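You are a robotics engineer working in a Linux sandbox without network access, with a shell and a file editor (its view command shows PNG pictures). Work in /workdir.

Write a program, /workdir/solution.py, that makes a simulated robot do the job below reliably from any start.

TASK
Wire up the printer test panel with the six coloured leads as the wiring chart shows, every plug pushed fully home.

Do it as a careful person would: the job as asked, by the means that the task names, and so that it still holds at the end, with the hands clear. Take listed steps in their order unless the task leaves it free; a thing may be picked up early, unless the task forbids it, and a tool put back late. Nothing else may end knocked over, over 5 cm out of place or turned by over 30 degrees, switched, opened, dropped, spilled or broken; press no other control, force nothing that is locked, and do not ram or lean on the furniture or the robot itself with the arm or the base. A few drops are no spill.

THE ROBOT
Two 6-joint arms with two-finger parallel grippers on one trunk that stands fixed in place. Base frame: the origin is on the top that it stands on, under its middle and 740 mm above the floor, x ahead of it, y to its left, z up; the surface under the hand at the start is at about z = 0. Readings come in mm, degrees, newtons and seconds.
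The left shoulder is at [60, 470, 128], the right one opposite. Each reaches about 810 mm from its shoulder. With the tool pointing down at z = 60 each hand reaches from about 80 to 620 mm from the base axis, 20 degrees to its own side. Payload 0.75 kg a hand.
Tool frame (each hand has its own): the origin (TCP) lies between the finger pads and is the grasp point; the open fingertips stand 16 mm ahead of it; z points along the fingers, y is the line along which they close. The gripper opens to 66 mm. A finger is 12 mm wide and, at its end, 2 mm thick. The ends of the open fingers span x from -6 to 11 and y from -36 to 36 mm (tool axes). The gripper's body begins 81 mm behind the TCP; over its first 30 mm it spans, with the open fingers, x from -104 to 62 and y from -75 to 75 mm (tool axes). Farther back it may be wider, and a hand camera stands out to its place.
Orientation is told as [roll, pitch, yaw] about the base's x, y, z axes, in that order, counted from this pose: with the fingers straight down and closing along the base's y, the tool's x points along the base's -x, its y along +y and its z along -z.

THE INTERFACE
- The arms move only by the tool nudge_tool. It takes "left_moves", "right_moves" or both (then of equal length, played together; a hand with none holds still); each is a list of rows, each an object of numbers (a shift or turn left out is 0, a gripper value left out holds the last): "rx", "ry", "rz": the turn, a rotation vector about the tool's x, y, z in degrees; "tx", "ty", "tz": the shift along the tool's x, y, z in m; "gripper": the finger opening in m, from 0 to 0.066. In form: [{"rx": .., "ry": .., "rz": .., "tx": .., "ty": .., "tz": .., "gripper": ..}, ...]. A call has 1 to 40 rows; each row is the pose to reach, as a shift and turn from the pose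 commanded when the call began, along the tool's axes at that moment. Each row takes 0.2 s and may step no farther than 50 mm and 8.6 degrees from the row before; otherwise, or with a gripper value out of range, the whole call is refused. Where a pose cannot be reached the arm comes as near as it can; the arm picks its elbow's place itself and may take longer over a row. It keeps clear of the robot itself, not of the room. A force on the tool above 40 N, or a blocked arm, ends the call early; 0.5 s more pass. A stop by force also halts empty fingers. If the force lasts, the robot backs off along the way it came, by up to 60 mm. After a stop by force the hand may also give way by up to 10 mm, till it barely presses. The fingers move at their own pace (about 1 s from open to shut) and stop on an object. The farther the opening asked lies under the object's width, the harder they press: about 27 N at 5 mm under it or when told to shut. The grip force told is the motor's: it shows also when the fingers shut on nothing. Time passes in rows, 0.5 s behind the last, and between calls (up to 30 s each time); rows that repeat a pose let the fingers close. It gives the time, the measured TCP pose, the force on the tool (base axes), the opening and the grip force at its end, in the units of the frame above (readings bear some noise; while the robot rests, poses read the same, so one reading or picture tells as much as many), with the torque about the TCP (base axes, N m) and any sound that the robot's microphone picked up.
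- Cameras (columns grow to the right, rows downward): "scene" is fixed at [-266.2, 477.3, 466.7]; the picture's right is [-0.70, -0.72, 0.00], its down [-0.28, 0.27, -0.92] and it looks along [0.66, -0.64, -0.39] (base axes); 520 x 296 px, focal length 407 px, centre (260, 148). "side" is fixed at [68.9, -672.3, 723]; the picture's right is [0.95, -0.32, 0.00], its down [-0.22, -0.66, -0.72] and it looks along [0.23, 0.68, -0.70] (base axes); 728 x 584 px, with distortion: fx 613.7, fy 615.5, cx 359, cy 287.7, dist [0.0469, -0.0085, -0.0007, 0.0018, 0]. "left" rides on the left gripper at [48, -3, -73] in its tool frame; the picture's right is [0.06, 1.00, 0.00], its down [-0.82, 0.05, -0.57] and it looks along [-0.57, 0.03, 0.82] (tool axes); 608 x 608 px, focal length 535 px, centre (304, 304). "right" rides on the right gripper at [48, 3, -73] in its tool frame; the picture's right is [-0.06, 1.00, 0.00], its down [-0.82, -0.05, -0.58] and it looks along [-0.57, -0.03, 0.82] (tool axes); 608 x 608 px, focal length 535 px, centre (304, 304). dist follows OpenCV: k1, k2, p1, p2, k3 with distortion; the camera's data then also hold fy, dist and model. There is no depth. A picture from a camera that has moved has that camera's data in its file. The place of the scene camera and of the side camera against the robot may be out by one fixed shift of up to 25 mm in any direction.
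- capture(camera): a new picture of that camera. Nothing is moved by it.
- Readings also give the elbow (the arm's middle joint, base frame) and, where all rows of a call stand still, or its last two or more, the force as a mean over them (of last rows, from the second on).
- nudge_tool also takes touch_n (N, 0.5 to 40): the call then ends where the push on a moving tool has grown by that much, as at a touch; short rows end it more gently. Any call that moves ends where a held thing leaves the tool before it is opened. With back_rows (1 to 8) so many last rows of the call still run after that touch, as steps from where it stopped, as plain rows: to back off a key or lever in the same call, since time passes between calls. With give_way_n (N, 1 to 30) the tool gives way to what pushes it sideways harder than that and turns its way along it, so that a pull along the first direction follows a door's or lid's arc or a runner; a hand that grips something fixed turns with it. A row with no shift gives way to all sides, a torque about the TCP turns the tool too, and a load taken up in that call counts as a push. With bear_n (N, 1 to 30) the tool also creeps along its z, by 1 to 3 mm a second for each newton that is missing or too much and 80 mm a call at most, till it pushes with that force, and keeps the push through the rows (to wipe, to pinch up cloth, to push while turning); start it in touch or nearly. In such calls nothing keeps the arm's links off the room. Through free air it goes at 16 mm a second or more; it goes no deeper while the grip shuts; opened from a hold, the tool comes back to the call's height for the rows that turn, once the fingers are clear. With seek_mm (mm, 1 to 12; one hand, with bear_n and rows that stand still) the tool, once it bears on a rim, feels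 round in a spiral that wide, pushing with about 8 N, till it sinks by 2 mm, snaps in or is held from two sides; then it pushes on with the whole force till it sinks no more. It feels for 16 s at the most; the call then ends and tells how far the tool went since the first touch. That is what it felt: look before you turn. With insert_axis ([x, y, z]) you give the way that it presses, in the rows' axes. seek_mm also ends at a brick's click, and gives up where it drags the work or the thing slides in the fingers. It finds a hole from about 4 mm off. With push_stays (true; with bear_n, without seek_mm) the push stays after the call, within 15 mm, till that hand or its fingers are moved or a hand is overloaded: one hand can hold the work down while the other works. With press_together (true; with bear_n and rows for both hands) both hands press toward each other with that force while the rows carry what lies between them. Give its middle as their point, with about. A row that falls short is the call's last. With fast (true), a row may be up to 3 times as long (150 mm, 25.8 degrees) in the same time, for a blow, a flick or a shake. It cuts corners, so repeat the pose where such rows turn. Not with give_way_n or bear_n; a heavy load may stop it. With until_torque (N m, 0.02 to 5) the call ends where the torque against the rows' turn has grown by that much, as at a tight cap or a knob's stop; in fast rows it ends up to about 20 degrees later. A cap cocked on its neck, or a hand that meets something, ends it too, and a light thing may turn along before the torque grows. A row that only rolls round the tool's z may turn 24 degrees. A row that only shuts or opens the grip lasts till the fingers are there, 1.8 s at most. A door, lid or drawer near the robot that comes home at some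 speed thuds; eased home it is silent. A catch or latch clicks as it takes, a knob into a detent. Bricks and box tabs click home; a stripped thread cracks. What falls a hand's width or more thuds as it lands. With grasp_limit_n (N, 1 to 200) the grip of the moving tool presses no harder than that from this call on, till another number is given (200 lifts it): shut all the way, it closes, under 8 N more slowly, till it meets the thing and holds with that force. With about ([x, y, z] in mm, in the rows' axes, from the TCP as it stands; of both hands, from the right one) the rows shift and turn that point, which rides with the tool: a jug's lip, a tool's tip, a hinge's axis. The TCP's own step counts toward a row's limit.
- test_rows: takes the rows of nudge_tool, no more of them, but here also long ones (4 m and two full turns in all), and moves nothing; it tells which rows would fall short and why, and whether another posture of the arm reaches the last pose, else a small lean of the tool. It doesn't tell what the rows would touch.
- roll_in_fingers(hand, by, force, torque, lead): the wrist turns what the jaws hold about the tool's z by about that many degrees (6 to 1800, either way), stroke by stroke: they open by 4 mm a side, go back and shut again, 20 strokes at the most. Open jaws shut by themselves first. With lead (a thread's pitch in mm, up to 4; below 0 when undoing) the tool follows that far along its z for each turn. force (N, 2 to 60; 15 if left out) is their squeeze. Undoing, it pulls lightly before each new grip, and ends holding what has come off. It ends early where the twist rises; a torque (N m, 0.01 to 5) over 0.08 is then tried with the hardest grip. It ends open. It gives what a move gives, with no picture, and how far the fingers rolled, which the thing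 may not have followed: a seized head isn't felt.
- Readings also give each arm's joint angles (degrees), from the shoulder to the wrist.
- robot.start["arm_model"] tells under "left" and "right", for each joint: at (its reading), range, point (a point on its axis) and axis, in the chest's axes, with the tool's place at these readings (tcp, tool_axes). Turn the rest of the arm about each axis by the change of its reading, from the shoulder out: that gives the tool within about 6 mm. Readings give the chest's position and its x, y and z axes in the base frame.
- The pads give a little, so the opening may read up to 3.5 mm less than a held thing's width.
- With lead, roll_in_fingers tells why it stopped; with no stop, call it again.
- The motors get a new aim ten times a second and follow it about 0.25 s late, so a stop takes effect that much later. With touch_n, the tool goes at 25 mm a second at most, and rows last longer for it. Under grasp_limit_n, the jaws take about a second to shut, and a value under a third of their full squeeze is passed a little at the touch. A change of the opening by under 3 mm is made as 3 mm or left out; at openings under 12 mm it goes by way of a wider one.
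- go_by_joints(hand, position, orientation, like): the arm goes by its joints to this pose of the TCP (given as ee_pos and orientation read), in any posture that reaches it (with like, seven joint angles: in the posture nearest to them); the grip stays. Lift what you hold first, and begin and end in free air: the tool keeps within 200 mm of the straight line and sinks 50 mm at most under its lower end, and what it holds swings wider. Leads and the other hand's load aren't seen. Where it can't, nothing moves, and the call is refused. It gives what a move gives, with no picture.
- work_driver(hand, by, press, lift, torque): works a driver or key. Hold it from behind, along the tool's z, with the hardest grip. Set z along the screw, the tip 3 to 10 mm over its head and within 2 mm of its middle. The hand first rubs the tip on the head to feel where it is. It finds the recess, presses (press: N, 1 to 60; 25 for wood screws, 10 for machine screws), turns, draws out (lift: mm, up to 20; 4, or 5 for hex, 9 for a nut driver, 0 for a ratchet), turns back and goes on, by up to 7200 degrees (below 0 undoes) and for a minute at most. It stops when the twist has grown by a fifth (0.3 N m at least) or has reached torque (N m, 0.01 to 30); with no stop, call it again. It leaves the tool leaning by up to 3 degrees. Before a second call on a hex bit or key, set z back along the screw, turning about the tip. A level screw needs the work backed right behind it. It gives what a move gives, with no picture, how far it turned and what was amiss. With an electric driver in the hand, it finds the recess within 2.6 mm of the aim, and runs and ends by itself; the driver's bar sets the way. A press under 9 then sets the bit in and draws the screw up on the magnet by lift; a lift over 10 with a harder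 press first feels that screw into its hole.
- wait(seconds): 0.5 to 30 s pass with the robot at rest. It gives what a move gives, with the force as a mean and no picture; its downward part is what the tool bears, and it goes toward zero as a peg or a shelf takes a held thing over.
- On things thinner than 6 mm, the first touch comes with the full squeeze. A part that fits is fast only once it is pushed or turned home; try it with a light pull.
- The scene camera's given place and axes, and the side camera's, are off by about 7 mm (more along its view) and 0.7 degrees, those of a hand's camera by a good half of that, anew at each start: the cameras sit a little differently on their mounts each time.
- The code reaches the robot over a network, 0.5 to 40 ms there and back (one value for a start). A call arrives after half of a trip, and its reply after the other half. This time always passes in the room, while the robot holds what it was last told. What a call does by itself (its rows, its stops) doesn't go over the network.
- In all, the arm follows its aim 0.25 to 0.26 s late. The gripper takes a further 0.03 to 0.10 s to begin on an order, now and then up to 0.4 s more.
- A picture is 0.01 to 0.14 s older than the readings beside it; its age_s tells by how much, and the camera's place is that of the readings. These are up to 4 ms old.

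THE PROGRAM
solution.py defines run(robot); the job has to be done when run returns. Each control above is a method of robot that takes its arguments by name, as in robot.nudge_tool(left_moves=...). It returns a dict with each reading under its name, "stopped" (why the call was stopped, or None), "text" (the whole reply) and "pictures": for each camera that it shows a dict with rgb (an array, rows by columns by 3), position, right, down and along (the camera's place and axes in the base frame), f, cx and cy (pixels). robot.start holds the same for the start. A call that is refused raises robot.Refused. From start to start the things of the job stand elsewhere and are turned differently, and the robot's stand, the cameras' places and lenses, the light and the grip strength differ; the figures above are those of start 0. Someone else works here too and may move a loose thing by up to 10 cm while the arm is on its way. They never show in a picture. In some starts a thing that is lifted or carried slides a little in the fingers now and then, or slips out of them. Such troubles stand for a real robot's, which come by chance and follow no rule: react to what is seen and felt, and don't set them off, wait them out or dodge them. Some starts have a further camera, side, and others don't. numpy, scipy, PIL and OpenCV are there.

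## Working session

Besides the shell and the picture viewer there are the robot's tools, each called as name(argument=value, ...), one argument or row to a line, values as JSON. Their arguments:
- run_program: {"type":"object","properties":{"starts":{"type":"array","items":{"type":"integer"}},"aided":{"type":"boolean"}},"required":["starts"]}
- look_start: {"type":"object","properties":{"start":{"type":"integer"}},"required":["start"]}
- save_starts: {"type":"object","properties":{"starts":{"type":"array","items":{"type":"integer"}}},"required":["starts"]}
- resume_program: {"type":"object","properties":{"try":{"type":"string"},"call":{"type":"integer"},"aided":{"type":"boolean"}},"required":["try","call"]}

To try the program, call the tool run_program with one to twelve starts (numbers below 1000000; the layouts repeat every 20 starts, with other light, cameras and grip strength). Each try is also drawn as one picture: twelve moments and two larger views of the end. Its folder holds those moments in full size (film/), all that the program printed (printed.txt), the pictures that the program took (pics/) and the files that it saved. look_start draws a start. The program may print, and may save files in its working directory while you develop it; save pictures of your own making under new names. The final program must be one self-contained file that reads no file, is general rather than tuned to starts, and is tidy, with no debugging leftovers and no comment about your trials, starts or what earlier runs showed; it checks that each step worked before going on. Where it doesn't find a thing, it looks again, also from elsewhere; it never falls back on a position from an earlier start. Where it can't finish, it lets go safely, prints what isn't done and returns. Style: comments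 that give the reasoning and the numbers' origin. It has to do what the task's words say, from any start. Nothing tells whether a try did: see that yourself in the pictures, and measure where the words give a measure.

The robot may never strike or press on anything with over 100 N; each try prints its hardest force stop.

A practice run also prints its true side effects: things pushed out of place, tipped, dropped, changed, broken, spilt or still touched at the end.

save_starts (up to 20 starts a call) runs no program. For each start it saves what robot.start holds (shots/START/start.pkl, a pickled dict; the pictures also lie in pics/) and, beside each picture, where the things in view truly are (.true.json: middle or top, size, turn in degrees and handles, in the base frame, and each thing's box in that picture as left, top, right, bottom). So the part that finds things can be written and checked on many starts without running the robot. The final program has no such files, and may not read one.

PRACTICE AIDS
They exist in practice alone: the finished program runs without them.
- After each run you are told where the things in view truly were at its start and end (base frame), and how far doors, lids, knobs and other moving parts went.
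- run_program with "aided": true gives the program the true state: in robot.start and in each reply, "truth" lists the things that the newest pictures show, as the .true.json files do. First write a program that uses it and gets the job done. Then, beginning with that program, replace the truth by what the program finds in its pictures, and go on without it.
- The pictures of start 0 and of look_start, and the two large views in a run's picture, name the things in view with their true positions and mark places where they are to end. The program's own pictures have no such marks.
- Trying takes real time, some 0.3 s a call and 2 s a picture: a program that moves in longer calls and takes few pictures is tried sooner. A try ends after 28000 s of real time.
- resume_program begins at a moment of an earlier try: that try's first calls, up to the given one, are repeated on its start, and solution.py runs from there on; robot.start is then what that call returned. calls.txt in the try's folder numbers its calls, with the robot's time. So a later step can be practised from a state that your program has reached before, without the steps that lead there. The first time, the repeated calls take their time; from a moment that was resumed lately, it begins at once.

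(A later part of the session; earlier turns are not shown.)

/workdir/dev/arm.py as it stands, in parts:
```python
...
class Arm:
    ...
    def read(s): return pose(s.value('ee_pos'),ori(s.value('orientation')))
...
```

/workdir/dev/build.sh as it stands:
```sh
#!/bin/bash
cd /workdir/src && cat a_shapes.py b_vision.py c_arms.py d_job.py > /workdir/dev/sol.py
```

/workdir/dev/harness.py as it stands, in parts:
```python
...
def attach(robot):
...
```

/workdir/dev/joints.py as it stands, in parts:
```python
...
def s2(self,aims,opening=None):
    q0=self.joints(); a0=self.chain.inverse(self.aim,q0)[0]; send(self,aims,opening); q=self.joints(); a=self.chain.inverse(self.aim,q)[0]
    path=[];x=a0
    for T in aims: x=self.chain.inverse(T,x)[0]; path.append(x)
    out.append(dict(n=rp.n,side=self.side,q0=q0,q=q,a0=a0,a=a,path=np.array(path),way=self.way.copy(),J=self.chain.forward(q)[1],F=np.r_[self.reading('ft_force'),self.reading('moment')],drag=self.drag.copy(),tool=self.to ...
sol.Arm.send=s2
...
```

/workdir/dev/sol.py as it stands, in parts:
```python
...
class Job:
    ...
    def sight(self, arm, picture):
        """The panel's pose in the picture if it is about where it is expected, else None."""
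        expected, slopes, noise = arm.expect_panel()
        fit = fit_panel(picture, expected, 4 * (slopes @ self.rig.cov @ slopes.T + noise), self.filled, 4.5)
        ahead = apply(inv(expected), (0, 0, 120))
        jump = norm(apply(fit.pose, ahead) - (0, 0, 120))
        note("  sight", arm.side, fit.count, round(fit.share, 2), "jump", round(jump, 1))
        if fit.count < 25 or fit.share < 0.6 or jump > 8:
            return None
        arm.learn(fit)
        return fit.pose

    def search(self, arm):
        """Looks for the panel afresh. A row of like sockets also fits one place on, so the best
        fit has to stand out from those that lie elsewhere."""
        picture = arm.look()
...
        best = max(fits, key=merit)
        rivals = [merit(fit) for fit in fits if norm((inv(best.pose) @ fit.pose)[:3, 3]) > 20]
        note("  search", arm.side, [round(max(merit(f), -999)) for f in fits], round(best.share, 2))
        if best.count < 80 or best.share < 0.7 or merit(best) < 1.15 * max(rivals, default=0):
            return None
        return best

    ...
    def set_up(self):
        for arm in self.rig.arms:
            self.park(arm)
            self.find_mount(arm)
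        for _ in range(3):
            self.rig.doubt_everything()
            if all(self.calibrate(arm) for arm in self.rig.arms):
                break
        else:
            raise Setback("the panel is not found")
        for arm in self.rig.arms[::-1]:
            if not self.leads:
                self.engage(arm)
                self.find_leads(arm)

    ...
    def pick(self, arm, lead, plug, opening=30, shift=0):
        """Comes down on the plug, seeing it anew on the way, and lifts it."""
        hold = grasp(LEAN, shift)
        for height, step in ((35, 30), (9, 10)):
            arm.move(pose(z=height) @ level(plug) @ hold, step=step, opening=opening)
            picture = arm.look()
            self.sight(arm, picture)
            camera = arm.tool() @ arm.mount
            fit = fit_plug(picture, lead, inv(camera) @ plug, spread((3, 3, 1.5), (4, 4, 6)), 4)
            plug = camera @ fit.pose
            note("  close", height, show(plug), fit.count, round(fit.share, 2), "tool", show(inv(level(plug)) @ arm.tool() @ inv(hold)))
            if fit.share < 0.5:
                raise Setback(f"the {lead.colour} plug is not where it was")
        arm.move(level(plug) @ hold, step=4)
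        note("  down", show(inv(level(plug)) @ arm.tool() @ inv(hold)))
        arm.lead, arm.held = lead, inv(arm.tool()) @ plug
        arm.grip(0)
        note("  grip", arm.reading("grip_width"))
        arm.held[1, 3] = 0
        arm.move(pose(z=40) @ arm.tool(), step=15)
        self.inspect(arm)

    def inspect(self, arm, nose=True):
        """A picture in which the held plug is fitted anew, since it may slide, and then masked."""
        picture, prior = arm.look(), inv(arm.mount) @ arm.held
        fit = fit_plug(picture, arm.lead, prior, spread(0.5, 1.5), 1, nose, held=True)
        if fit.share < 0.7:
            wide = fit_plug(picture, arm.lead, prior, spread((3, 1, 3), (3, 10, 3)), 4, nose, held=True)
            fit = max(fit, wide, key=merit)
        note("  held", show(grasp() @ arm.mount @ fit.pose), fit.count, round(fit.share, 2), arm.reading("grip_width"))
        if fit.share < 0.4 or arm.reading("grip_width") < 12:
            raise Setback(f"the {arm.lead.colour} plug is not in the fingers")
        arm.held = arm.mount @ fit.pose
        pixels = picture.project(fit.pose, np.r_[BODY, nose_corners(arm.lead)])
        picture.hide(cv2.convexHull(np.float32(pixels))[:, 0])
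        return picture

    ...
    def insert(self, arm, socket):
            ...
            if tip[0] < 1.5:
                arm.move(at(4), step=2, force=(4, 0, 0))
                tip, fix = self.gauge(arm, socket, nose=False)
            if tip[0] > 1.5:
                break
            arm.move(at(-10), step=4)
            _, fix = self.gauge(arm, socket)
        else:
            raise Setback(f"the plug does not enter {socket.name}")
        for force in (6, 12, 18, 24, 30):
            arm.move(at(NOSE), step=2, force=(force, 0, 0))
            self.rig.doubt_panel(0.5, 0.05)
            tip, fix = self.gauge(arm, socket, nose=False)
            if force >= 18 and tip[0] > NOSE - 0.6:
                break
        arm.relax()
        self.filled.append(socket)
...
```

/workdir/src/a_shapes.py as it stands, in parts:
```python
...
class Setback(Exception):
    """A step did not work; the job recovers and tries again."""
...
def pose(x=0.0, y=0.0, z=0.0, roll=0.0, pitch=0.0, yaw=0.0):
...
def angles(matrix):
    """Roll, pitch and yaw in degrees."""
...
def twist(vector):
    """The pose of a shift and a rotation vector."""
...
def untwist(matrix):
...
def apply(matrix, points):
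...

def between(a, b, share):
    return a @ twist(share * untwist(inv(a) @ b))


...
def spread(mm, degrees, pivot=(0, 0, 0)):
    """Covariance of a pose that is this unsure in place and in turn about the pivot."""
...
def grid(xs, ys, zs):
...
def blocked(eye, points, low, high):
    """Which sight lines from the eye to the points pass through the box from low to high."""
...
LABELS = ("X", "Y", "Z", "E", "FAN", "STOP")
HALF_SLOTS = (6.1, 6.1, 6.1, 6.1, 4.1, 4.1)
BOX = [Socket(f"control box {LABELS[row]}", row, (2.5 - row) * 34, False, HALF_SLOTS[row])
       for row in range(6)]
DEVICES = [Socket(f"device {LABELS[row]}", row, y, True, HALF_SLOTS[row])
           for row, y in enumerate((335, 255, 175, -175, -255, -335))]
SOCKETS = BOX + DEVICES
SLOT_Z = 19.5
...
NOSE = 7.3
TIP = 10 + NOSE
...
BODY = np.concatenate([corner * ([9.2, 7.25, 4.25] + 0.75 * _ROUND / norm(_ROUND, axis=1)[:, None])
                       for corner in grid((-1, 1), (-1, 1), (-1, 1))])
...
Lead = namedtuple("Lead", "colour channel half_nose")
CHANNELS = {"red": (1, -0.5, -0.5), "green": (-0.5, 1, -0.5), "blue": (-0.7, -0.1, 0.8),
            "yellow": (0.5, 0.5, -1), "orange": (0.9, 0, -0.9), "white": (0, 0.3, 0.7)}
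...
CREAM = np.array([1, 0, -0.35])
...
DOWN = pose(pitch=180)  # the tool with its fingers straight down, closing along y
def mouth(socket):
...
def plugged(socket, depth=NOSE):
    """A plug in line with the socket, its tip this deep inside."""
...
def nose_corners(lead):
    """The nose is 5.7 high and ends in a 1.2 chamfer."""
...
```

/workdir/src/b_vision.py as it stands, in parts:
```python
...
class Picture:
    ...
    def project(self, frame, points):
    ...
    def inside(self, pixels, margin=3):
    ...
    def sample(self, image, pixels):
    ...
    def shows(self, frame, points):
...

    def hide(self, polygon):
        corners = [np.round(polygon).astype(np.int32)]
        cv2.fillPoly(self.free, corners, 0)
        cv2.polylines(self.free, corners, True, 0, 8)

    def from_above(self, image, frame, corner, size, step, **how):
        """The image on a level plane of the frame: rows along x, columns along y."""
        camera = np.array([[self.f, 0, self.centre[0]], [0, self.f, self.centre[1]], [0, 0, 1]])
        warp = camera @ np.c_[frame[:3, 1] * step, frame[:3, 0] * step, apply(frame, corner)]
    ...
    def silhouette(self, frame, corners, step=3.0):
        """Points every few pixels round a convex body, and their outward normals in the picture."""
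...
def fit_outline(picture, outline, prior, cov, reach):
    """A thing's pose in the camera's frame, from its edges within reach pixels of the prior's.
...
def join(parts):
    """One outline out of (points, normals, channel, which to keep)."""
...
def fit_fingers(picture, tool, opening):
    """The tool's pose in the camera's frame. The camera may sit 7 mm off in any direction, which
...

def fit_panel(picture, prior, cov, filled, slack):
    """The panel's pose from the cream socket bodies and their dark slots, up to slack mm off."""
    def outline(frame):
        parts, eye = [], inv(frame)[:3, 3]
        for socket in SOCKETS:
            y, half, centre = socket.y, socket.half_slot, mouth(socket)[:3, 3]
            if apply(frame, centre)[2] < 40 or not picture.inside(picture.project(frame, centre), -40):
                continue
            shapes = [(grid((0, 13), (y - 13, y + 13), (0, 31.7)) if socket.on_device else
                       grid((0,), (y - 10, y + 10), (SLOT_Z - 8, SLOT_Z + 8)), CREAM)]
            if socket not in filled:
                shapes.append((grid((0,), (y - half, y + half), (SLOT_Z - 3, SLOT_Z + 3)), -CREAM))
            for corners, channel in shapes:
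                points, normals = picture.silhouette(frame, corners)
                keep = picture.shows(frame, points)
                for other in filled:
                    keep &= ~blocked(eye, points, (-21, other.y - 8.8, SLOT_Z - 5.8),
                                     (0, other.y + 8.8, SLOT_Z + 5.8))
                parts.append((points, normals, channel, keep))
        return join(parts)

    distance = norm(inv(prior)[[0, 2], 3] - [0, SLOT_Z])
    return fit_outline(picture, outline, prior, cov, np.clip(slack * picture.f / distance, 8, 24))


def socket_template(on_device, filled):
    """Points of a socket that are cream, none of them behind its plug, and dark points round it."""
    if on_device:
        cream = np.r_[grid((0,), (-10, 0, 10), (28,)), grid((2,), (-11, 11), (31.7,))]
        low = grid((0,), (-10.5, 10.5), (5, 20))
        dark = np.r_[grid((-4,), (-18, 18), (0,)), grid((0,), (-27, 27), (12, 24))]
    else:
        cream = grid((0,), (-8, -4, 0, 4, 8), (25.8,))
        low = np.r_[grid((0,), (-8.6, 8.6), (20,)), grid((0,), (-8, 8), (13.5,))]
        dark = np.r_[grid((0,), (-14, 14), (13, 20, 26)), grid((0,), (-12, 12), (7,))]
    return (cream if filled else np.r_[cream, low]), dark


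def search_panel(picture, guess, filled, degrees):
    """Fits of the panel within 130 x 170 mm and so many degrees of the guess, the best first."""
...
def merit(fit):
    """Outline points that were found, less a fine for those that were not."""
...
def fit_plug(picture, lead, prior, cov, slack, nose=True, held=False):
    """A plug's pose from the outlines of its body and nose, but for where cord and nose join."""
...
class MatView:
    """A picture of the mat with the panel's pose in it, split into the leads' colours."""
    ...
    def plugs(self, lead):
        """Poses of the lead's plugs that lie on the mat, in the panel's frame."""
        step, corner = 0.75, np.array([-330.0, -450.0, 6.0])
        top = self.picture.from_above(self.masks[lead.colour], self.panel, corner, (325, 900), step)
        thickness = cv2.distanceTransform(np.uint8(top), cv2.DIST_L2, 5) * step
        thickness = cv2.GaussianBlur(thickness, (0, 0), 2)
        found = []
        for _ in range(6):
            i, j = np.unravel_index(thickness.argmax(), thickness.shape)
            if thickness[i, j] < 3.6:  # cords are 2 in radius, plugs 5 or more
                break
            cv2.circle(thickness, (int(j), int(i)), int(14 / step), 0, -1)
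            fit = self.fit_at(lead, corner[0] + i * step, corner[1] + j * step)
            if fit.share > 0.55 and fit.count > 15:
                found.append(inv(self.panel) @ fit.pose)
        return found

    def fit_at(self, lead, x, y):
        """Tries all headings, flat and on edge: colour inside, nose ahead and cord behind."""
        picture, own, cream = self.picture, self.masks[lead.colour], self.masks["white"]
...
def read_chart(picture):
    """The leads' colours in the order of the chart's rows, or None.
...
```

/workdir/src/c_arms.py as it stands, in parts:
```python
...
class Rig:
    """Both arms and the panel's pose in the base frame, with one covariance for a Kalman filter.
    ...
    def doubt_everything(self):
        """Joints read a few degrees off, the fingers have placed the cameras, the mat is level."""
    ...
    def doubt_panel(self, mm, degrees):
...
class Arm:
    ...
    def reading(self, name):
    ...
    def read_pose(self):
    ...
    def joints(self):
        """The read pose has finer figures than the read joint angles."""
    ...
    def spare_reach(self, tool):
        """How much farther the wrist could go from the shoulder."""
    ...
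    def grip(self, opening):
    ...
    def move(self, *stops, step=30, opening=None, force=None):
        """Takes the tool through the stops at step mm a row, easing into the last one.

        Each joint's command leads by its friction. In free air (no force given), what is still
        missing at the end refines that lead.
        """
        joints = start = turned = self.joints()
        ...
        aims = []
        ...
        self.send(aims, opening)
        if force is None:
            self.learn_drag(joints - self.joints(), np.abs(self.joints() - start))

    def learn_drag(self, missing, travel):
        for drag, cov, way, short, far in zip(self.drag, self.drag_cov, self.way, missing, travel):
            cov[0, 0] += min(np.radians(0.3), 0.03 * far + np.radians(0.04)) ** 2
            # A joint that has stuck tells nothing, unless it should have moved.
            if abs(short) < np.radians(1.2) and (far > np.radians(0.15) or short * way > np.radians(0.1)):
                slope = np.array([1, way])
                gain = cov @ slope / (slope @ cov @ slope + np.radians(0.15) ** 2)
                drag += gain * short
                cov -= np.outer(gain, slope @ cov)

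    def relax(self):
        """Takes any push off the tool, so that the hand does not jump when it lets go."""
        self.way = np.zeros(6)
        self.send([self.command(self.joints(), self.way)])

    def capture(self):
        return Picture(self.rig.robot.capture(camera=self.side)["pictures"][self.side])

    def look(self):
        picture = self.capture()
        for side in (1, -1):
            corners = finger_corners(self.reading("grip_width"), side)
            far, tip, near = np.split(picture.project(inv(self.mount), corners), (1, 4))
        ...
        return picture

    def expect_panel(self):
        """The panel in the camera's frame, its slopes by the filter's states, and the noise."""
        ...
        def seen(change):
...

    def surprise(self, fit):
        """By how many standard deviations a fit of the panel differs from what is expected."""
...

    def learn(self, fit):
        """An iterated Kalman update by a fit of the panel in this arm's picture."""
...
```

```bash
cd /workdir/src && python3 - <<'E'
s=open('b_vision.py').read()
a=s.index('def fit_panel'); b=s.index('def socket_template')
s=s[:a]+'''def socket_edges(picture, frame, socket, empty):
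    """A socket's edges as (points, normals, channel): its dark slot, its cream frame or block."""
    y, half = socket.y, socket.half_slot
    if empty:
        slot = grid((0,), (y - half, y + half), (SLOT_Z - 3, SLOT_Z + 3))
        yield (*picture.silhouette(frame, slot), -CREAM)
    if socket.on_device:
        # Behind a block shines the motor, so its top counts where it meets the shaded front.
        points, normals = picture.silhouette(frame, grid((0, 13), (y - 13, y + 13), (0, 31.7)))
        yield points[points[:, 0] < 9], normals[points[:, 0] < 9], CREAM
        points, normals = picture.silhouette(frame, grid((0,), (y - 12, y + 12), (0, 31.7)))
        yield points[points[:, 2] > 31.6], normals[points[:, 2] > 31.6], -CREAM
    else:
        rim = grid((0,), (y - 10, y + 10), (SLOT_Z - 8, SLOT_Z + 8))
        yield (*picture.silhouette(frame, rim), CREAM)


def fit_panel(picture, prior, cov, filled, slack):
    """The panel's pose from the sockets in view, which may be up to slack mm off."""
    def outline(frame):
        parts, eye = [], inv(frame)[:3, 3]
        for socket in SOCKETS:
            centre = mouth(socket)[:3, 3]
            if apply(frame, centre)[2] < 40 or not picture.inside(picture.project(frame, centre), -40):
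                continue
            for points, normals, channel in socket_edges(picture, frame, socket, socket not in filled):
                keep = picture.shows(frame, points)
                for other in filled:
                    keep &= ~blocked(eye, points, (-21, other.y - 8.8, SLOT_Z - 5.8),
                                     (0, other.y + 8.8, SLOT_Z + 5.8))
                parts.append((points, normals, channel, keep))
        return join(parts)

    distance = norm(inv(prior)[[0, 2], 3] - [0, SLOT_Z])
    return fit_outline(picture, outline, prior, cov, np.clip(slack * picture.f / distance, 8, 24))


'''+s[b:]
s=s.replace('''    def hide(self, polygon):
        corners = [np.round(polygon).astype(np.int32)]
        cv2.fillPoly(self.free, corners, 0)
        cv2.polylines(self.free, corners, True, 0, 8)
''','''    def hide(self, polygon):
        corners = [np.round(polygon).astype(np.int32)]
        cv2.fillPoly(self.free, corners, 0)
        cv2.polylines(self.free, corners, True, 0, 8)

    def hide_body(self, frame, corners):
        self.hide(cv2.convexHull(np.float32(self.project(frame, corners)))[:, 0])
''')
s=s.replace('''        top = self.picture.from_above(self.masks[lead.colour], self.panel, corner, (325, 900), step)
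        thickness = cv2.distanceTransform(np.uint8(top), cv2.DIST_L2, 5) * step
''','''        own, anything = (self.picture.from_above(mask, self.panel, corner, (322, 900), step)
                         for mask in (self.masks[lead.colour], self.anything))
        bridged = anything * cv2.morphologyEx(own, cv2.MORPH_CLOSE, np.ones((9, 9)))  # cords on top
        thickness = cv2.distanceTransform(np.uint8(bridged), cv2.DIST_L2, 5) * step
''')
s=s.replace('''            if fit.share > 0.55 and fit.count > 15:
                found.append(inv(self.panel) @ fit.pose)
        return found
''','''            if fit.share > 0.55 and fit.count > 15:
                plug = inv(self.panel) @ fit.pose
                if all(distance(plug, other) > 12 for other in found):
                    found.append(plug)
        return found
''')
s=s.replace("    distance = norm(inv(prior)","    away = norm(inv(prior)").replace("slack * picture.f / distance","slack * picture.f / away")
open('b_vision.py','w').write(s)

s=open('a_shapes.py').read()
s=s.replace('''def between(a, b''','''def distance(a, b):
    return norm(a[:3, 3] - b[:3, 3])


def between(a, b''')
open('a_shapes.py','w').write(s)

s=open('c_arms.py').read()
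s=s.replace('''        if force is None:
            self.learn_drag(joints - self.joints(), np.abs(self.joints() - start))

    def learn_drag(self, missing, travel):
        for drag, cov, way, short, far in zip(self.drag, self.drag_cov, self.way, missing, travel):
            cov[0, 0] += min(np.radians(0.3), 0.03 * far + np.radians(0.04)) ** 2
            # A joint that has stuck tells nothing, unless it should have moved.
            if abs(short) < np.radians(1.2) and (far > np.radians(0.15) or short * way > np.radians(0.1)):
                slope = np.array([1, way])
                gain = cov @ slope / (slope @ cov @ slope + np.radians(0.15) ** 2)
                drag += gain * short
                cov -= np.outer(gain, slope @ cov)
''','''        if force is None:
            # After a fast move the joints coast, which says little about their friction.
            noise = 0.07 if step < 8 else 0.25 if len(stops) == 1 else 0.6
            self.learn_drag(joints - self.joints(), self.joints() - start, np.radians(noise))

    def learn_drag(self, missing, travel, noise):
        for drag, cov, way, short, far in zip(self.drag, self.drag_cov, self.way, missing, travel):
            cov[0, 0] += min(np.radians(0.3), 0.03 * abs(far) + np.radians(0.06)) ** 2
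            # A joint that has stuck tells nothing, unless it should have moved.
            if abs(short) < np.radians(1.2) and max(far * way, short * way) > np.radians(0.1):
                slope = np.array([1, way])
                gain = cov @ slope / (slope @ cov @ slope + noise ** 2)
                drag += gain * short
                cov -= np.outer(gain, slope @ cov)

    def regain_aim(self):
        """After a stop the last command is not known; a move by joints to where it is sets it."""
        if not self.aim_known:
            self.aim = self.read_pose()
            self.rig.reply = self.rig.robot.go_by_joints(
                hand=self.side, position=self.aim[:3, 3].tolist(),
                orientation=angles(self.aim @ DOWN).tolist(), like=self.reading("joint angles").tolist())
            self.aim_known = True
''')
open('c_arms.py','w').write(s)
E
cat > d_job.py <<'E'
# ---------------------------------------------------------------------------------------- job

# The hand leans back over the cord: that keeps its body off the box, lets the camera see into the
# slot and adds reach. Beyond 35 degrees the camera would come too near the cords.
LEANS = (25, 35)
SPARE_REACH = 22  # with less, the elbow is within 30 degrees of straight
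HOME = NOSE - 1.0  # a plug snaps home from about 5 mm deep, so a look tells the two apart
# The gripper's body and camera in the tool frame, where they come nearest to the work.
HAND = np.r_[grid((-104, 62), (-75, 75), (-81,)), grid((70,), (-25, 25), (-65,))]

# The cords are stiff: wired at both ends, one stands in an arc and covers what lies under it. In
# this order of rows and ends no arc closes over a plug that is still to be taken.
ORDER = [BOX[1], DEVICES[1], BOX[0], BOX[2], DEVICES[0], DEVICES[2],
         BOX[4], DEVICES[4], BOX[5], BOX[3], DEVICES[5], DEVICES[3]]

Grip = namedtuple("Grip", "lean shift opening")


def grasp(lean, shift=0):
    """The tool in the frame of the plug that it takes. The fingertips (3.5, 0, 16 in the tool
    frame) hold it 2 mm behind its middle and stay 2 mm above the mat."""
    return pose(shift - 2, 0, -0.3, pitch=-lean) @ DOWN @ pose(-3.5, 0, -16)


def heading(plug):
    return np.degrees(np.arctan2(plug[1, 0], plug[0, 0]))


def level(plug):
    return pose(*plug[:3, 3], yaw=heading(plug))


def partner(socket):
    return (BOX if socket.on_device else DEVICES)[socket.row]


def note(*things):
    pass


def show(matrix):
    return np.r_[matrix[:3, 3], angles(matrix)].round(1)


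class Job:
    def __init__(self, robot):
        self.rig = Rig(robot)
        self.leads = []   # by the chart's rows
        self.filled = []  # sockets with a plug in them
        self.loose = {}   # for each lead, where its loose plugs were last seen
        self.places = grid(np.arange(-230, -20, 2), np.arange(-380, 380, 2), (3,))
        self.bare = np.zeros(len(self.places), np.float32)  # which of these were last seen bare
        self.parked = set()

    # Finding the way about

    def sight(self, arm, picture, share=0.6):
        """The panel's pose in the picture if it is about where it is expected, else None."""
        expected, slopes, noise = arm.expect_panel()
        cov = 2 * (slopes @ self.rig.cov @ slopes.T + noise)
        fit = fit_panel(picture, expected, cov, self.filled, 4)
        note("  sight", arm.side, fit.count, round(fit.share, 2), "surprise", round(arm.surprise(fit), 1))
        if fit.count < 20 or fit.share < share or arm.surprise(fit) > 8:
            return None
        arm.learn(fit)
        return fit.pose

    def must_sight(self, arm, picture, share=0.6):
        panel = self.sight(arm, picture, share)
        if panel is None:
            raise Setback("the panel is not seen where it was")
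        return panel

    def search(self, arm):
        """Looks for the panel afresh. A row of like sockets also fits one place on, so the best
        fit has to stand out from those that lie elsewhere."""
        picture = arm.look()
        fits = search_panel(picture, arm.expect_panel()[0], self.filled, 18)
        # Even such a fit gives the true tilt and heading, so a second search from it is sharper.
        fits += search_panel(picture, fits[0].pose, self.filled, 1)
        best = max(fits, key=merit)
        rivals = [merit(fit) for fit in fits if distance(best.pose, fit.pose) > 20]
        note("  search", arm.side, [round(max(merit(f), -999)) for f in fits], round(best.share, 2))
        if best.count < 70 or best.share < 0.7 or merit(best) < 1.15 * max(rivals, default=0):
            return None
        return best

    def lookout(self, arm, x, y):
        """A tool pose whose picture spans the mat round (x, y) and the sockets behind it. Where
        the arm is short of reach, the hand looks in from its own side."""
        back = np.clip(x - 88, -230, -140)
        for roll in (0, 8, 16, 24):
            tool = (pose(y=y, roll=-roll * arm.sign)
                    @ pose(back, 0, 175, pitch=11 + 0.15 * (back + 140)) @ DOWN)
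            if arm.spare_reach(tool) > 40:
                break
        while arm.spare_reach(tool) < SPARE_REACH and tool[1, 3] * arm.sign < 400:
            tool = pose(y=10 * arm.sign) @ tool
        return tool

    def park(self, arm):
        """Off to its own side, at least 280 from the robot's middle, with the panel in view."""
        if arm not in self.parked:
            out = max(240, 280 - arm.sign * self.rig.panel[1, 3])
            roll = min(np.degrees(np.arctan2(out - 180, 260)), 30)
            arm.move(pose(-140, out * arm.sign, 190, -roll * arm.sign, 10) @ DOWN, opening=66)
            self.parked.add(arm)

    def engage(self, arm):
        self.park(self.rig.other(arm))
        self.parked.discard(arm)

    def find_mount(self, arm):
        """Places the camera against the fingers, by the median of three fits of their outline."""
        fits = []
        for opening in (66, 45, 24, 56, 34, 16):
            arm.grip(opening)
            fits.append(fit_fingers(arm.capture(), inv(arm.mount), arm.reading("grip_width")))
            note("  mount", opening, round(fits[-1].share, 2), show(inv(fits[-1].pose)))
            if sum(fit.share > 0.7 for fit in fits) == 3:
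                break
        errors = [untwist(inv(fit.pose @ arm.mount)) for fit in sorted(fits, key=merit)[-3:]]
        arm.mount = arm.mount @ twist(np.median(errors, 0))
        arm.grip(66)

    def calibrate(self):
        """Learns the panel's pose and each arm's offsets from three views that have to agree."""
        def agrees(arm):
            self.engage(arm)
            views = 0
            for y in (230, 120, 10, 170, 60, 330):
                arm.move(self.lookout(arm, -60, y * arm.sign), opening=66)
                fit = self.search(arm)
                if fit and arm.surprise(fit) > 8:
                    return False
                if fit:
                    arm.learn(fit)
                    note(show(self.rig.panel), np.degrees(arm.offsets).round(2))
                    views += 1
                if views == 3:
                    return True
            return False

        for _ in range(3):
            self.rig.doubt_everything()
            if all(agrees(arm) for arm in self.rig.arms):
                self.parked.clear()
                return
        raise Setback("the panel is not found")

    def read_leads(self):
        for y, arm in itertools.product((30, 100), self.rig.arms[::-1]):
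            self.engage(arm)
            tool = pose(-110, y * arm.sign, 190, pitch=-35) @ DOWN
            if arm.spare_reach(tool) < SPARE_REACH:
                continue
            arm.move(tool, opening=66)
            colours = read_chart(arm.look())
            if colours:
                # A nose fits its slot with 0.6 to spare on each side.
                self.leads = [Lead(colour, CHANNELS[colour], half - 0.6)
                              for colour, half in zip(colours, HALF_SLOTS)]
                self.loose = {lead: [] for lead in self.leads}
                print("Chart:", ", ".join(f"{a} {b}" for a, b in zip(LABELS, colours)))
                return
        raise Setback("the chart cannot be read")

    def look_from_above(self, x, y):
        """The hand at work keeps the job of looking while it can do so without much of a slant."""
        def ease(arm):
            return arm.spare_reach(pose(x - 88, y, 175) @ DOWN) + 90 * (arm not in self.parked)

        arm = max(self.rig.arms, key=ease)
        self.engage(arm)
        arm.move(self.lookout(arm, x, y), opening=66)
        picture = arm.look()
        return picture, self.must_sight(arm, picture)

    def survey(self, x, y):
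        """Looks at the mat round (x, y) and brings what is known of that part up to date."""
        picture, panel = self.look_from_above(x, y)
        for socket in self.filled:
            picture.hide_body(panel @ plugged(socket), BODY)
        view = MatView(picture, panel)
        shown = picture.shows(panel, self.places)
        self.bare[shown] = 1 - picture.sample(view.anything, picture.project(panel, self.places[shown]))
        for lead, before in self.loose.items():
            if self.missing(lead):
                found = view.plugs(lead)
                self.loose[lead] = found + [
                    plug for plug in before if not picture.shows(panel @ plug, BODY).all()
                    and all(distance(plug, other) > 15 for other in found)]
        return view

    def missing(self, lead):
        row = self.leads.index(lead)
        return (BOX[row] not in self.filled) + (DEVICES[row] not in self.filled)

    def find_plug(self, socket):
        """The loose plug for the socket, and a view with that plug near its middle. Of two, the
        one that lies toward the socket's end of the lead is taken, so the cord makes no loop."""
        lead = self.leads[socket.row]
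        side = np.sign(socket.y)
        sweep = [(x, side * y) for x, ys in ((-60, (80, 280, 180)), (-170, (180, 320, 40, -120)),
                                             (-60, (-80, -280))) for y in ys]
        view, centre = None, None
        for _ in range(len(sweep) + 4):
            plugs = self.loose[lead]
            if plugs and (len(plugs) >= self.missing(lead) or not sweep):
                plug = max(plugs, key=lambda plug: plug[1, 3] * (socket.y - partner(socket).y))
                if view and norm(plug[:2, 3] - centre) < 50:
                    note("PLUG", socket.name, lead.colour, show(plug), len(plugs))
                    return view, plug
                centre = plug[:2, 3]
            elif sweep:
                centre = np.array(sweep.pop(0))
            else:
                break
            view = self.survey(*centre)
        raise Setback(f"no loose {lead.colour} plug is found")

    def clear_place(self, near, arms):
        """A bare spot on the mat for a plug, as near as can be, within reach of the given arms."""
        crowding = 1 - cv2.blur(self.bare.reshape(-1, 380), (25, 25)).ravel()
        cost = norm(self.places[:, :2] - near, axis=1) + 2000 * crowding
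        for x, y, _ in self.places[np.argsort(cost)]:
            if -200 < x < -55 and abs(y) < 340 and all(
                    arm.spare_reach(pose(x, y, 45) @ grasp(LEANS[0])) > SPARE_REACH + 10 for arm in arms):
                return pose(x, y, 5)
        raise Setback("there is no place to lay a plug")

    # Handling one plug

    def choose_grip(self, view, plug):
        """Shift and opening with which the fingers meet no cord, or None."""
        for opening, shift in itertools.product((30, 23), (0, -3, 3)):
            # What the fingers sweep, from the mat up to the height at which cords hang.
            across = np.arange(10, opening / 2 + 4, 1.5)
            swept = grid(np.arange(-10, 4.1, 2) + shift, np.r_[across, -across], (-3, 4, 11))
            clutter = view.clutter(apply(level(plug), swept), plug)
            note("  clutter", opening, shift, round(clutter, 3))
            if clutter < 0.02:
                return shift, opening
        return None

    def take(self, arm, lead, plug, grip):
        """Comes down on the plug, seeing it anew on the way, and shuts the fingers on it."""
        hold = grasp(grip.lean, grip.shift)
        self.engage(arm)
        for height, step in ((35, 30), (10, 7)):
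            arm.move(pose(z=height) @ level(plug) @ hold, step=step, opening=grip.opening)
            picture = arm.look()
            self.sight(arm, picture)
            camera = arm.tool() @ arm.mount
            fit = fit_plug(picture, lead, inv(camera) @ plug, spread((3, 3, 1.5), (4, 4, 6)), 4)
            plug = camera @ fit.pose
            note("  close", height, show(plug), fit.count, round(fit.share, 2), "tool", show(inv(level(plug)) @ arm.tool() @ inv(hold))[:3])
            if fit.share < 0.5:
                raise Setback(f"the {lead.colour} plug is not where it was")
        arm.move(level(plug) @ hold, step=4)
        note("  down", show(inv(level(plug)) @ arm.tool() @ inv(hold)))
        arm.lead, arm.held = lead, inv(arm.tool()) @ level(plug)
        arm.held[1, 3] = 0  # the fingers centre it
        arm.grip(0)
        self.inspect(arm)

    def inspect(self, arm, nose=True):
        """A picture in which the held plug is fitted anew, since it may slide, and then masked."""
        picture, prior = arm.look(), inv(arm.mount) @ arm.held
        fit = fit_plug(picture, arm.lead, prior, spread(0.5, 1.5), 1, nose, held=True)
        if fit.share < 0.85:
            wide = fit_plug(picture, arm.lead, prior, spread((3, 1, 3), (3, 10, 3)), 4, nose, held=True)
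            fit = max(fit, wide, key=merit)
        note("  held", show(grasp(25) @ arm.mount @ fit.pose), fit.count, round(fit.share, 2), arm.reading("grip_width"))
        if fit.share < 0.4 or arm.reading("grip_width") < 12:
            raise Setback(f"the {arm.lead.colour} plug is not in the fingers")
        arm.held = arm.mount @ fit.pose
        picture.hide_body(fit.pose, np.r_[BODY, nose_corners(arm.lead)])
        return picture

    def release(self, arm, opening=24):
        arm.relax()
        arm.grip(opening)
        arm.lead = arm.held = None
        arm.move(pose(-3, 0, 15) @ arm.tool(), pose(-10, 0, 40) @ arm.tool(), step=12)

    def carry(self, arm, goal):
        """Lifts the plug over the others and takes it to above the goal. A long way leads round
        by the front of the mat, so that the lead's other end is not dragged under a cord."""
        start = arm.tool() @ arm.held
        stops = [pose(z=max(0, 45 - start[2, 3])) @ start]
        if abs(goal[1, 3] - start[1, 3]) > 180 and self.missing(arm.lead) == 2:
            stops += [pose(-160, between(start, goal, share)[1, 3], 50) for share in (0.25, 0.85)]
        arm.move(stops[0] @ inv(arm.held), step=15)
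        self.inspect(arm)
        arm.move(*[stop @ inv(arm.held) for stop in stops[1:] + [pose(z=48 - goal[2, 3]) @ goal]], step=20)

    def lay(self, arm, place):
        lead = arm.lead
        self.carry(arm, place)
        self.inspect(arm)
        arm.move(pose(z=8) @ place @ inv(arm.held), step=12)
        arm.move(pose(z=0.5) @ place @ inv(arm.held), step=4)
        self.release(arm)
        self.loose[lead].append(place)

    def line_up(self, arm, socket, depth, rise):
        """Holds the plug before the socket and looks. What it gives turns a pose in the panel's
        frame into the one to ask of the arm, whose model is still a little off."""
        arm.move(pose(z=rise) @ plugged(socket, depth) @ inv(arm.held), step=7)
        panel = self.must_sight(arm, self.inspect(arm))
        fix = arm.tool() @ arm.mount @ panel
        note("LINE", self.tip(arm, socket, fix).round(1), "fix", show(fix @ mouth(socket)) - show(mouth(socket)))
        return fix

    def tip(self, arm, socket, fix):
        """Where the held plug's tip is against the socket's mouth, by the joints' readings."""
        return apply(inv(fix @ mouth(socket)) @ arm.tool() @ arm.held, (TIP, 0, 0))

    def enter(self, arm, socket, fix):
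        """Brings the nose into the slot; close up, the plug hides it, so readings lead from here."""
        hold = inv(arm.held)
        for depth in (-8, -4, -2, -1.5, -1):
            arm.move(fix @ plugged(socket, depth) @ hold, step=2)
            tip = self.tip(arm, socket, fix)
            note("  near", tip.round(1))
            if depth > -5 and np.abs(tip[1:]).max() < 0.7:
                break
        # The chamfer forgives 1.3 mm. A nose that meets the face is slid over it under a light push.
        lead_by = np.zeros(3)
        for force in (0, 3, 4, 4):
            arm.move(fix @ pose(*lead_by) @ plugged(socket, 3) @ hold, step=1.5, force=(force, 0, 0))
            self.inspect(arm, nose=False)
            tip = self.tip(arm, socket, fix)
            note("  touch", tip.round(1), arm.reading("ft_force"))
            if tip[0] > 0.8 and np.abs(tip[1:]).max() < 1.0 or tip[0] > 2.5:
                break
            lead_by[1:] -= np.clip(tip[1:], -1.5, 1.5)
        return hold

    def push_home(self, arm, socket, fix, hold):
        """Pushes harder step by step till the plug has snapped home, and firmly in any case."""
        depth = self.tip(arm, socket, fix)[0]
        for force in (7, 12, 17, 21, 25, 29, 33):
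            arm.move(fix @ plugged(socket, min(depth + 1.5, NOSE)) @ hold, step=2, force=(force, 0, 0))
            self.inspect(arm, nose=False)
            tip = self.tip(arm, socket, fix)
            depth, felt = tip[0], norm(arm.reading("ft_force"))
            note("  push", force, tip.round(1), arm.reading("ft_force"))
            if depth > HOME and force >= 17:
                break
            if felt > 34 or felt > 17 and depth < 1:  # the robot stops at 40; or it is on the face
                break
        self.rig.doubt_panel(1, 0.1)
        return depth

    def insert(self, arm, socket):
        self.carry(arm, plugged(socket, -32))
        # From close by, one socket looks like the next: the resting hand makes sure of the panel.
        other = self.rig.other(arm)
        self.must_sight(other, other.look(), 0.75)
        self.line_up(arm, socket, -25, 12)
        for lift in (0, 0.8, -0.8):  # height is what the camera gauges least well
            fix = self.line_up(arm, socket, -14, 0) @ pose(z=lift)
            if self.push_home(arm, socket, fix, self.enter(arm, socket, fix)) > 2:
                self.filled.append(socket)
                self.release(arm)
                return
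            arm.relax()
        raise Setback(f"the plug does not enter {socket.name}")

    def seat(self, socket, picture, panel):
        """How deep the plug in the socket sits, or None if there is none to be seen."""
        prior = panel @ plugged(socket, NOSE - 1.5)
        fit = fit_plug(picture, self.leads[socket.row], prior, spread((3, 0.3, 0.2), 1), 3.5, nose=False)
        depth = apply(inv(panel) @ fit.pose, (TIP, 0, 0))[0]
        note("SEATED", socket.name, round(depth, 1), fit.count, round(fit.share, 2))
        return depth if fit.share > 0.45 else None

    def wire(self, socket):
        """Takes the socket's plug and pushes it in, by way of the mat if no one hand can do both."""
        lead = self.leads[socket.row]
        for _ in range(3):
            view, plug = self.find_plug(socket)
            fingers = self.choose_grip(view, plug)
            if fingers is None:
                fingers = 0, 23
                note("COVERED")

            def spare(arm, lean, where):
                return min(arm.spare_reach(pose(z=z) @ where @ grasp(lean)) for z in (0, 40))

            def ease(choice):
                return min(spare(*choice, level(plug)), spare(*choice, plugged(socket)))

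            choices = [max(((arm, lean) for arm in self.rig.arms), key=ease) for lean in LEANS]
            note("  ease", [(c[0].side, c[1], round(ease(c))) for c in choices])
            direct = [choice for choice in choices if ease(choice) > SPARE_REACH]
            self.loose[lead] = [other for other in self.loose[lead] if other is not plug]
            if direct:
                arm, lean = direct[0]
                self.take(arm, lead, plug, Grip(lean, *fingers))
                self.insert(arm, socket)
                picture = arm.look()
                self.seat(socket, picture, self.must_sight(arm, picture))
                return
            arm = max(self.rig.arms, key=lambda arm: spare(arm, LEANS[0], level(plug)))
            middle = apply(inv(self.rig.panel), (260, 0, 0))[:2]
            self.survey(*middle)
            place = self.clear_place((-150, socket.y), self.rig.arms)
            note("FERRY", show(place))
            self.take(arm, lead, plug, Grip(LEANS[0], *fingers))
            self.lay(arm, place)
        raise Setback(f"the {lead.colour} plug cannot be brought to {socket.name}")

    def recover(self):
        """Gets the hands clear, finds the panel again if it has moved, and lays down what is held."""
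        for arm in self.rig.arms:
            if arm not in self.parked and arm.tool()[2, 3] < 90:
                if arm.lead and arm.reading("grip_width") > 8:
                    arm.move(pose(-15) @ arm.tool(), pose(-25, 0, 45) @ arm.tool(), step=8)
                else:
                    arm.lead = None
                    arm.move(pose(-5, 0, 50) @ arm.tool(), step=12, opening=max(24, arm.reading("grip_width")))
            arm.regain_aim()
        self.find_panel_again()
        for arm in self.rig.arms:
            if arm.lead:
                self.lay(arm, self.clear_place(apply(arm.tool(), (0, 0, 0))[:2], [arm]))

    def find_panel_again(self):
        arms = [arm for arm in self.rig.arms if not arm.lead]
        for arm in arms:
            self.park(arm)
            if self.sight(arm, arm.look(), 0.75) is not None:
                return
        self.rig.doubt_panel(80, 8)
        for y, arm in itertools.product((None, 130, 280), arms):
            if y:
                arm.move(self.lookout(arm, -60, y * arm.sign))
            fit = self.search(arm)
            if fit:
                arm.learn(fit)
                note("MOVED", show(self.rig.panel))
                break
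        self.parked.clear()
        for arm in arms:
            self.park(arm)

    def check(self):
        for y in (300, 180, 50, -50, -180, -300):
            picture, panel = self.look_from_above(-40, y)
            for socket in self.filled:
                if abs(socket.y - y) < 50:
                    self.seat(socket, picture, panel)

    def do(self):
        for arm in self.rig.arms:
            self.park(arm)
            self.find_mount(arm)
        self.calibrate()
        self.read_leads()
        for socket in ORDER:
            for _ in range(3):
                try:
                    if socket not in self.filled:
                        self.wire(socket)
                    break
                except Setback as setback:
                    print(f"{socket.name}: {setback}")
                    note("SETBACK", setback)
                    self.recover()
        self.check()
        for arm in self.rig.arms:
            self.park(arm)


def run(robot):
    Job(robot).do()
E
/workdir/dev/build.sh
cat > /workdir/solution.py <<'E'
import sys; sys.path.insert(0,'/workdir/dev')
import harness, sol
def run(robot):
    sol.run(harness.attach(robot))
E
cd /workdir/dev; python3 -c "import sol"; rm -rf /workdir/runs/00[2-6]*/pics
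```

```text
(no output)
```

run_program(
  starts=[4],
)

```text
start 4: the program crashed; ended at 39 s after 34 calls; force stops 0; side effects: none; picture: runs/007_start4/film.png
truly, at the start (base frame, mm): red lead middle [266.0, 107.0, 15.0]; red lead plug middle [351.0, 135.0, 17.0], turned -90.0 degrees; red lead plug middle [351.0, 77.0, 17.0], turned -90.0 degrees; green lead middle [266.0, -18.0, 15.0]; green lead plug middle [351.0, 11.0, 17.0], turned -90.0 degrees; green lead plug middle [350.0, -47.0, 17.0], turned -90.0 degrees; blue lead middle [265.0, 230.0, 15.0]; blue lead plug middle [351.0, 259.0, 17.0], turned -90.0 degrees; blue lead plug middle [351.0, 201.0, 17.0], turned -90.0 degrees; yellow lead middle [266.0, -390.0, 15.0]; yellow lead plug middle [350.0, -361.0, 17.0], turned -90.0 degrees; yellow lead plug middle [350.0, -419.0, 17.0], turned -90.0 degrees; white lead middle [266.0, -142.0, 15.0]; white lead plug middle [350.0, -113.0, 17.0], turned -90.0 degrees; white lead plug middle [350.0, -171.0, 17.0], turned -90.0 degrees; orange lead middle [266.0, -266.0, 15.0]
truly, at the end (base frame, mm): red lead middle [266.0, 107.0, 15.0]; red lead plug middle [351.0, 135.0, 17.0], turned -90.0 degrees; red lead plug middle [351.0, 77.0, 17.0], turned -90.0 degrees; green lead middle [266.0, -18.0, 15.0]; green lead plug middle [351.0, 11.0, 17.0], turned -90.0 degrees; green lead plug middle [350.0, -47.0, 17.0], turned -90.0 degrees; blue lead middle [265.0, 230.0, 15.0]; blue lead plug middle [351.0, 259.0, 17.0], turned -90.0 degrees; blue lead plug middle [351.0, 201.0, 17.0], turned -90.0 degrees; yellow lead middle [266.0, -390.0, 15.0]; yellow lead plug middle [350.0, -361.0, 17.0], turned -90.0 degrees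; yellow lead plug middle [350.0, -419.0, 17.0], turned -90.0 degrees; white lead middle [266.0, -142.0, 15.0]; white lead plug middle [350.0, -113.0, 17.0], turned -90.0 degrees; white lead plug middle [350.0, -171.0, 17.0], turned -90.0 degrees; orange lead middle [266.0, -266.0, 15.0]
Chart: X red, Y green, Z blue, E yellow, FAN white, STOP orange
Traceback (most recent call last):
  File "solution.py", line 4, in run
    sol.run(harness.attach(robot))
    ~~~~~~~^^^^^^^^^^^^^^^^^^^^^^^
  File "/workdir/dev/sol.py", line 1226, in run
    Job(robot).do()
    ~~~~~~~~~~~~~^^
  File "/workdir/dev/sol.py", line 1214, in do
    self.wire(socket)
    ~~~~~~~~~^^^^^^^^
  File "/workdir/dev/sol.py", line 1131, in wire
    view, plug = self.find_plug(socket)
                 ~~~~~~~~~~~~~~^^^^^^^^
  File "/workdir/dev/sol.py", line 966, in find_plug
    view = self.survey(*centre)
  File "/workdir/dev/sol.py", line 932, in survey
    shown = picture.shows(panel, self.places)
  File "/workdir/dev/sol.py", line 180, in shows
    return self.inside(pixels) & (self.sample(self.free, pixels) > 0)
                                  ~~~~~~~~~~~^^^^^^^^^^^^^^^^^^^
  File "/workdir/dev/sol.py", line 175, in sample
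    values = cv2.remap(image, rows, None, cv2.INTER_LINEAR, borderMode=cv2.BORDER_REPLICATE)
cv2.error: OpenCV(4.12.0) /io/opencv/modules/imgproc/src/imgwarp.cpp:1713: error: (-215:Assertion failed) dst.cols < SHRT_MAX && dst.rows < SHRT_MAX && src.cols < SHRT_MAX && src.rows < SHRT_MAX in function 'remap'
```

```bash
cd /workdir; ls; ls src dev runs; wc -l src/*; cat dev/build.sh; cat solution.py
```

```text
dev
pics
runs
shots
solution.py
src
start0
tmp
dev:
__pycache__
arm.py
ba0.py
base.py
build.sh
calib.py
exp.py
fingcal.py
harness.py
joints.py
kin.py
pics.py
plug.py
rec.py
replay.py
sheet.py
sol.py
vis.py
vis2.py

runs:
002_start0
003_start0
003_start4
004_start4
005_start4
006_start11
007_start4

src:
a_shapes.py
b_vision.py
c_arms.py
d_job.py
  149 src/a_shapes.py
  360 src/b_vision.py
  238 src/c_arms.py
  479 src/d_job.py
 1226 total
#!/bin/bash
cd /workdir/src && cat a_shapes.py b_vision.py c_arms.py d_job.py > /workdir/dev/sol.py
import sys; sys.path.insert(0,'/workdir/dev')
import harness, sol
def run(robot):
    sol.run(harness.attach(robot))
```

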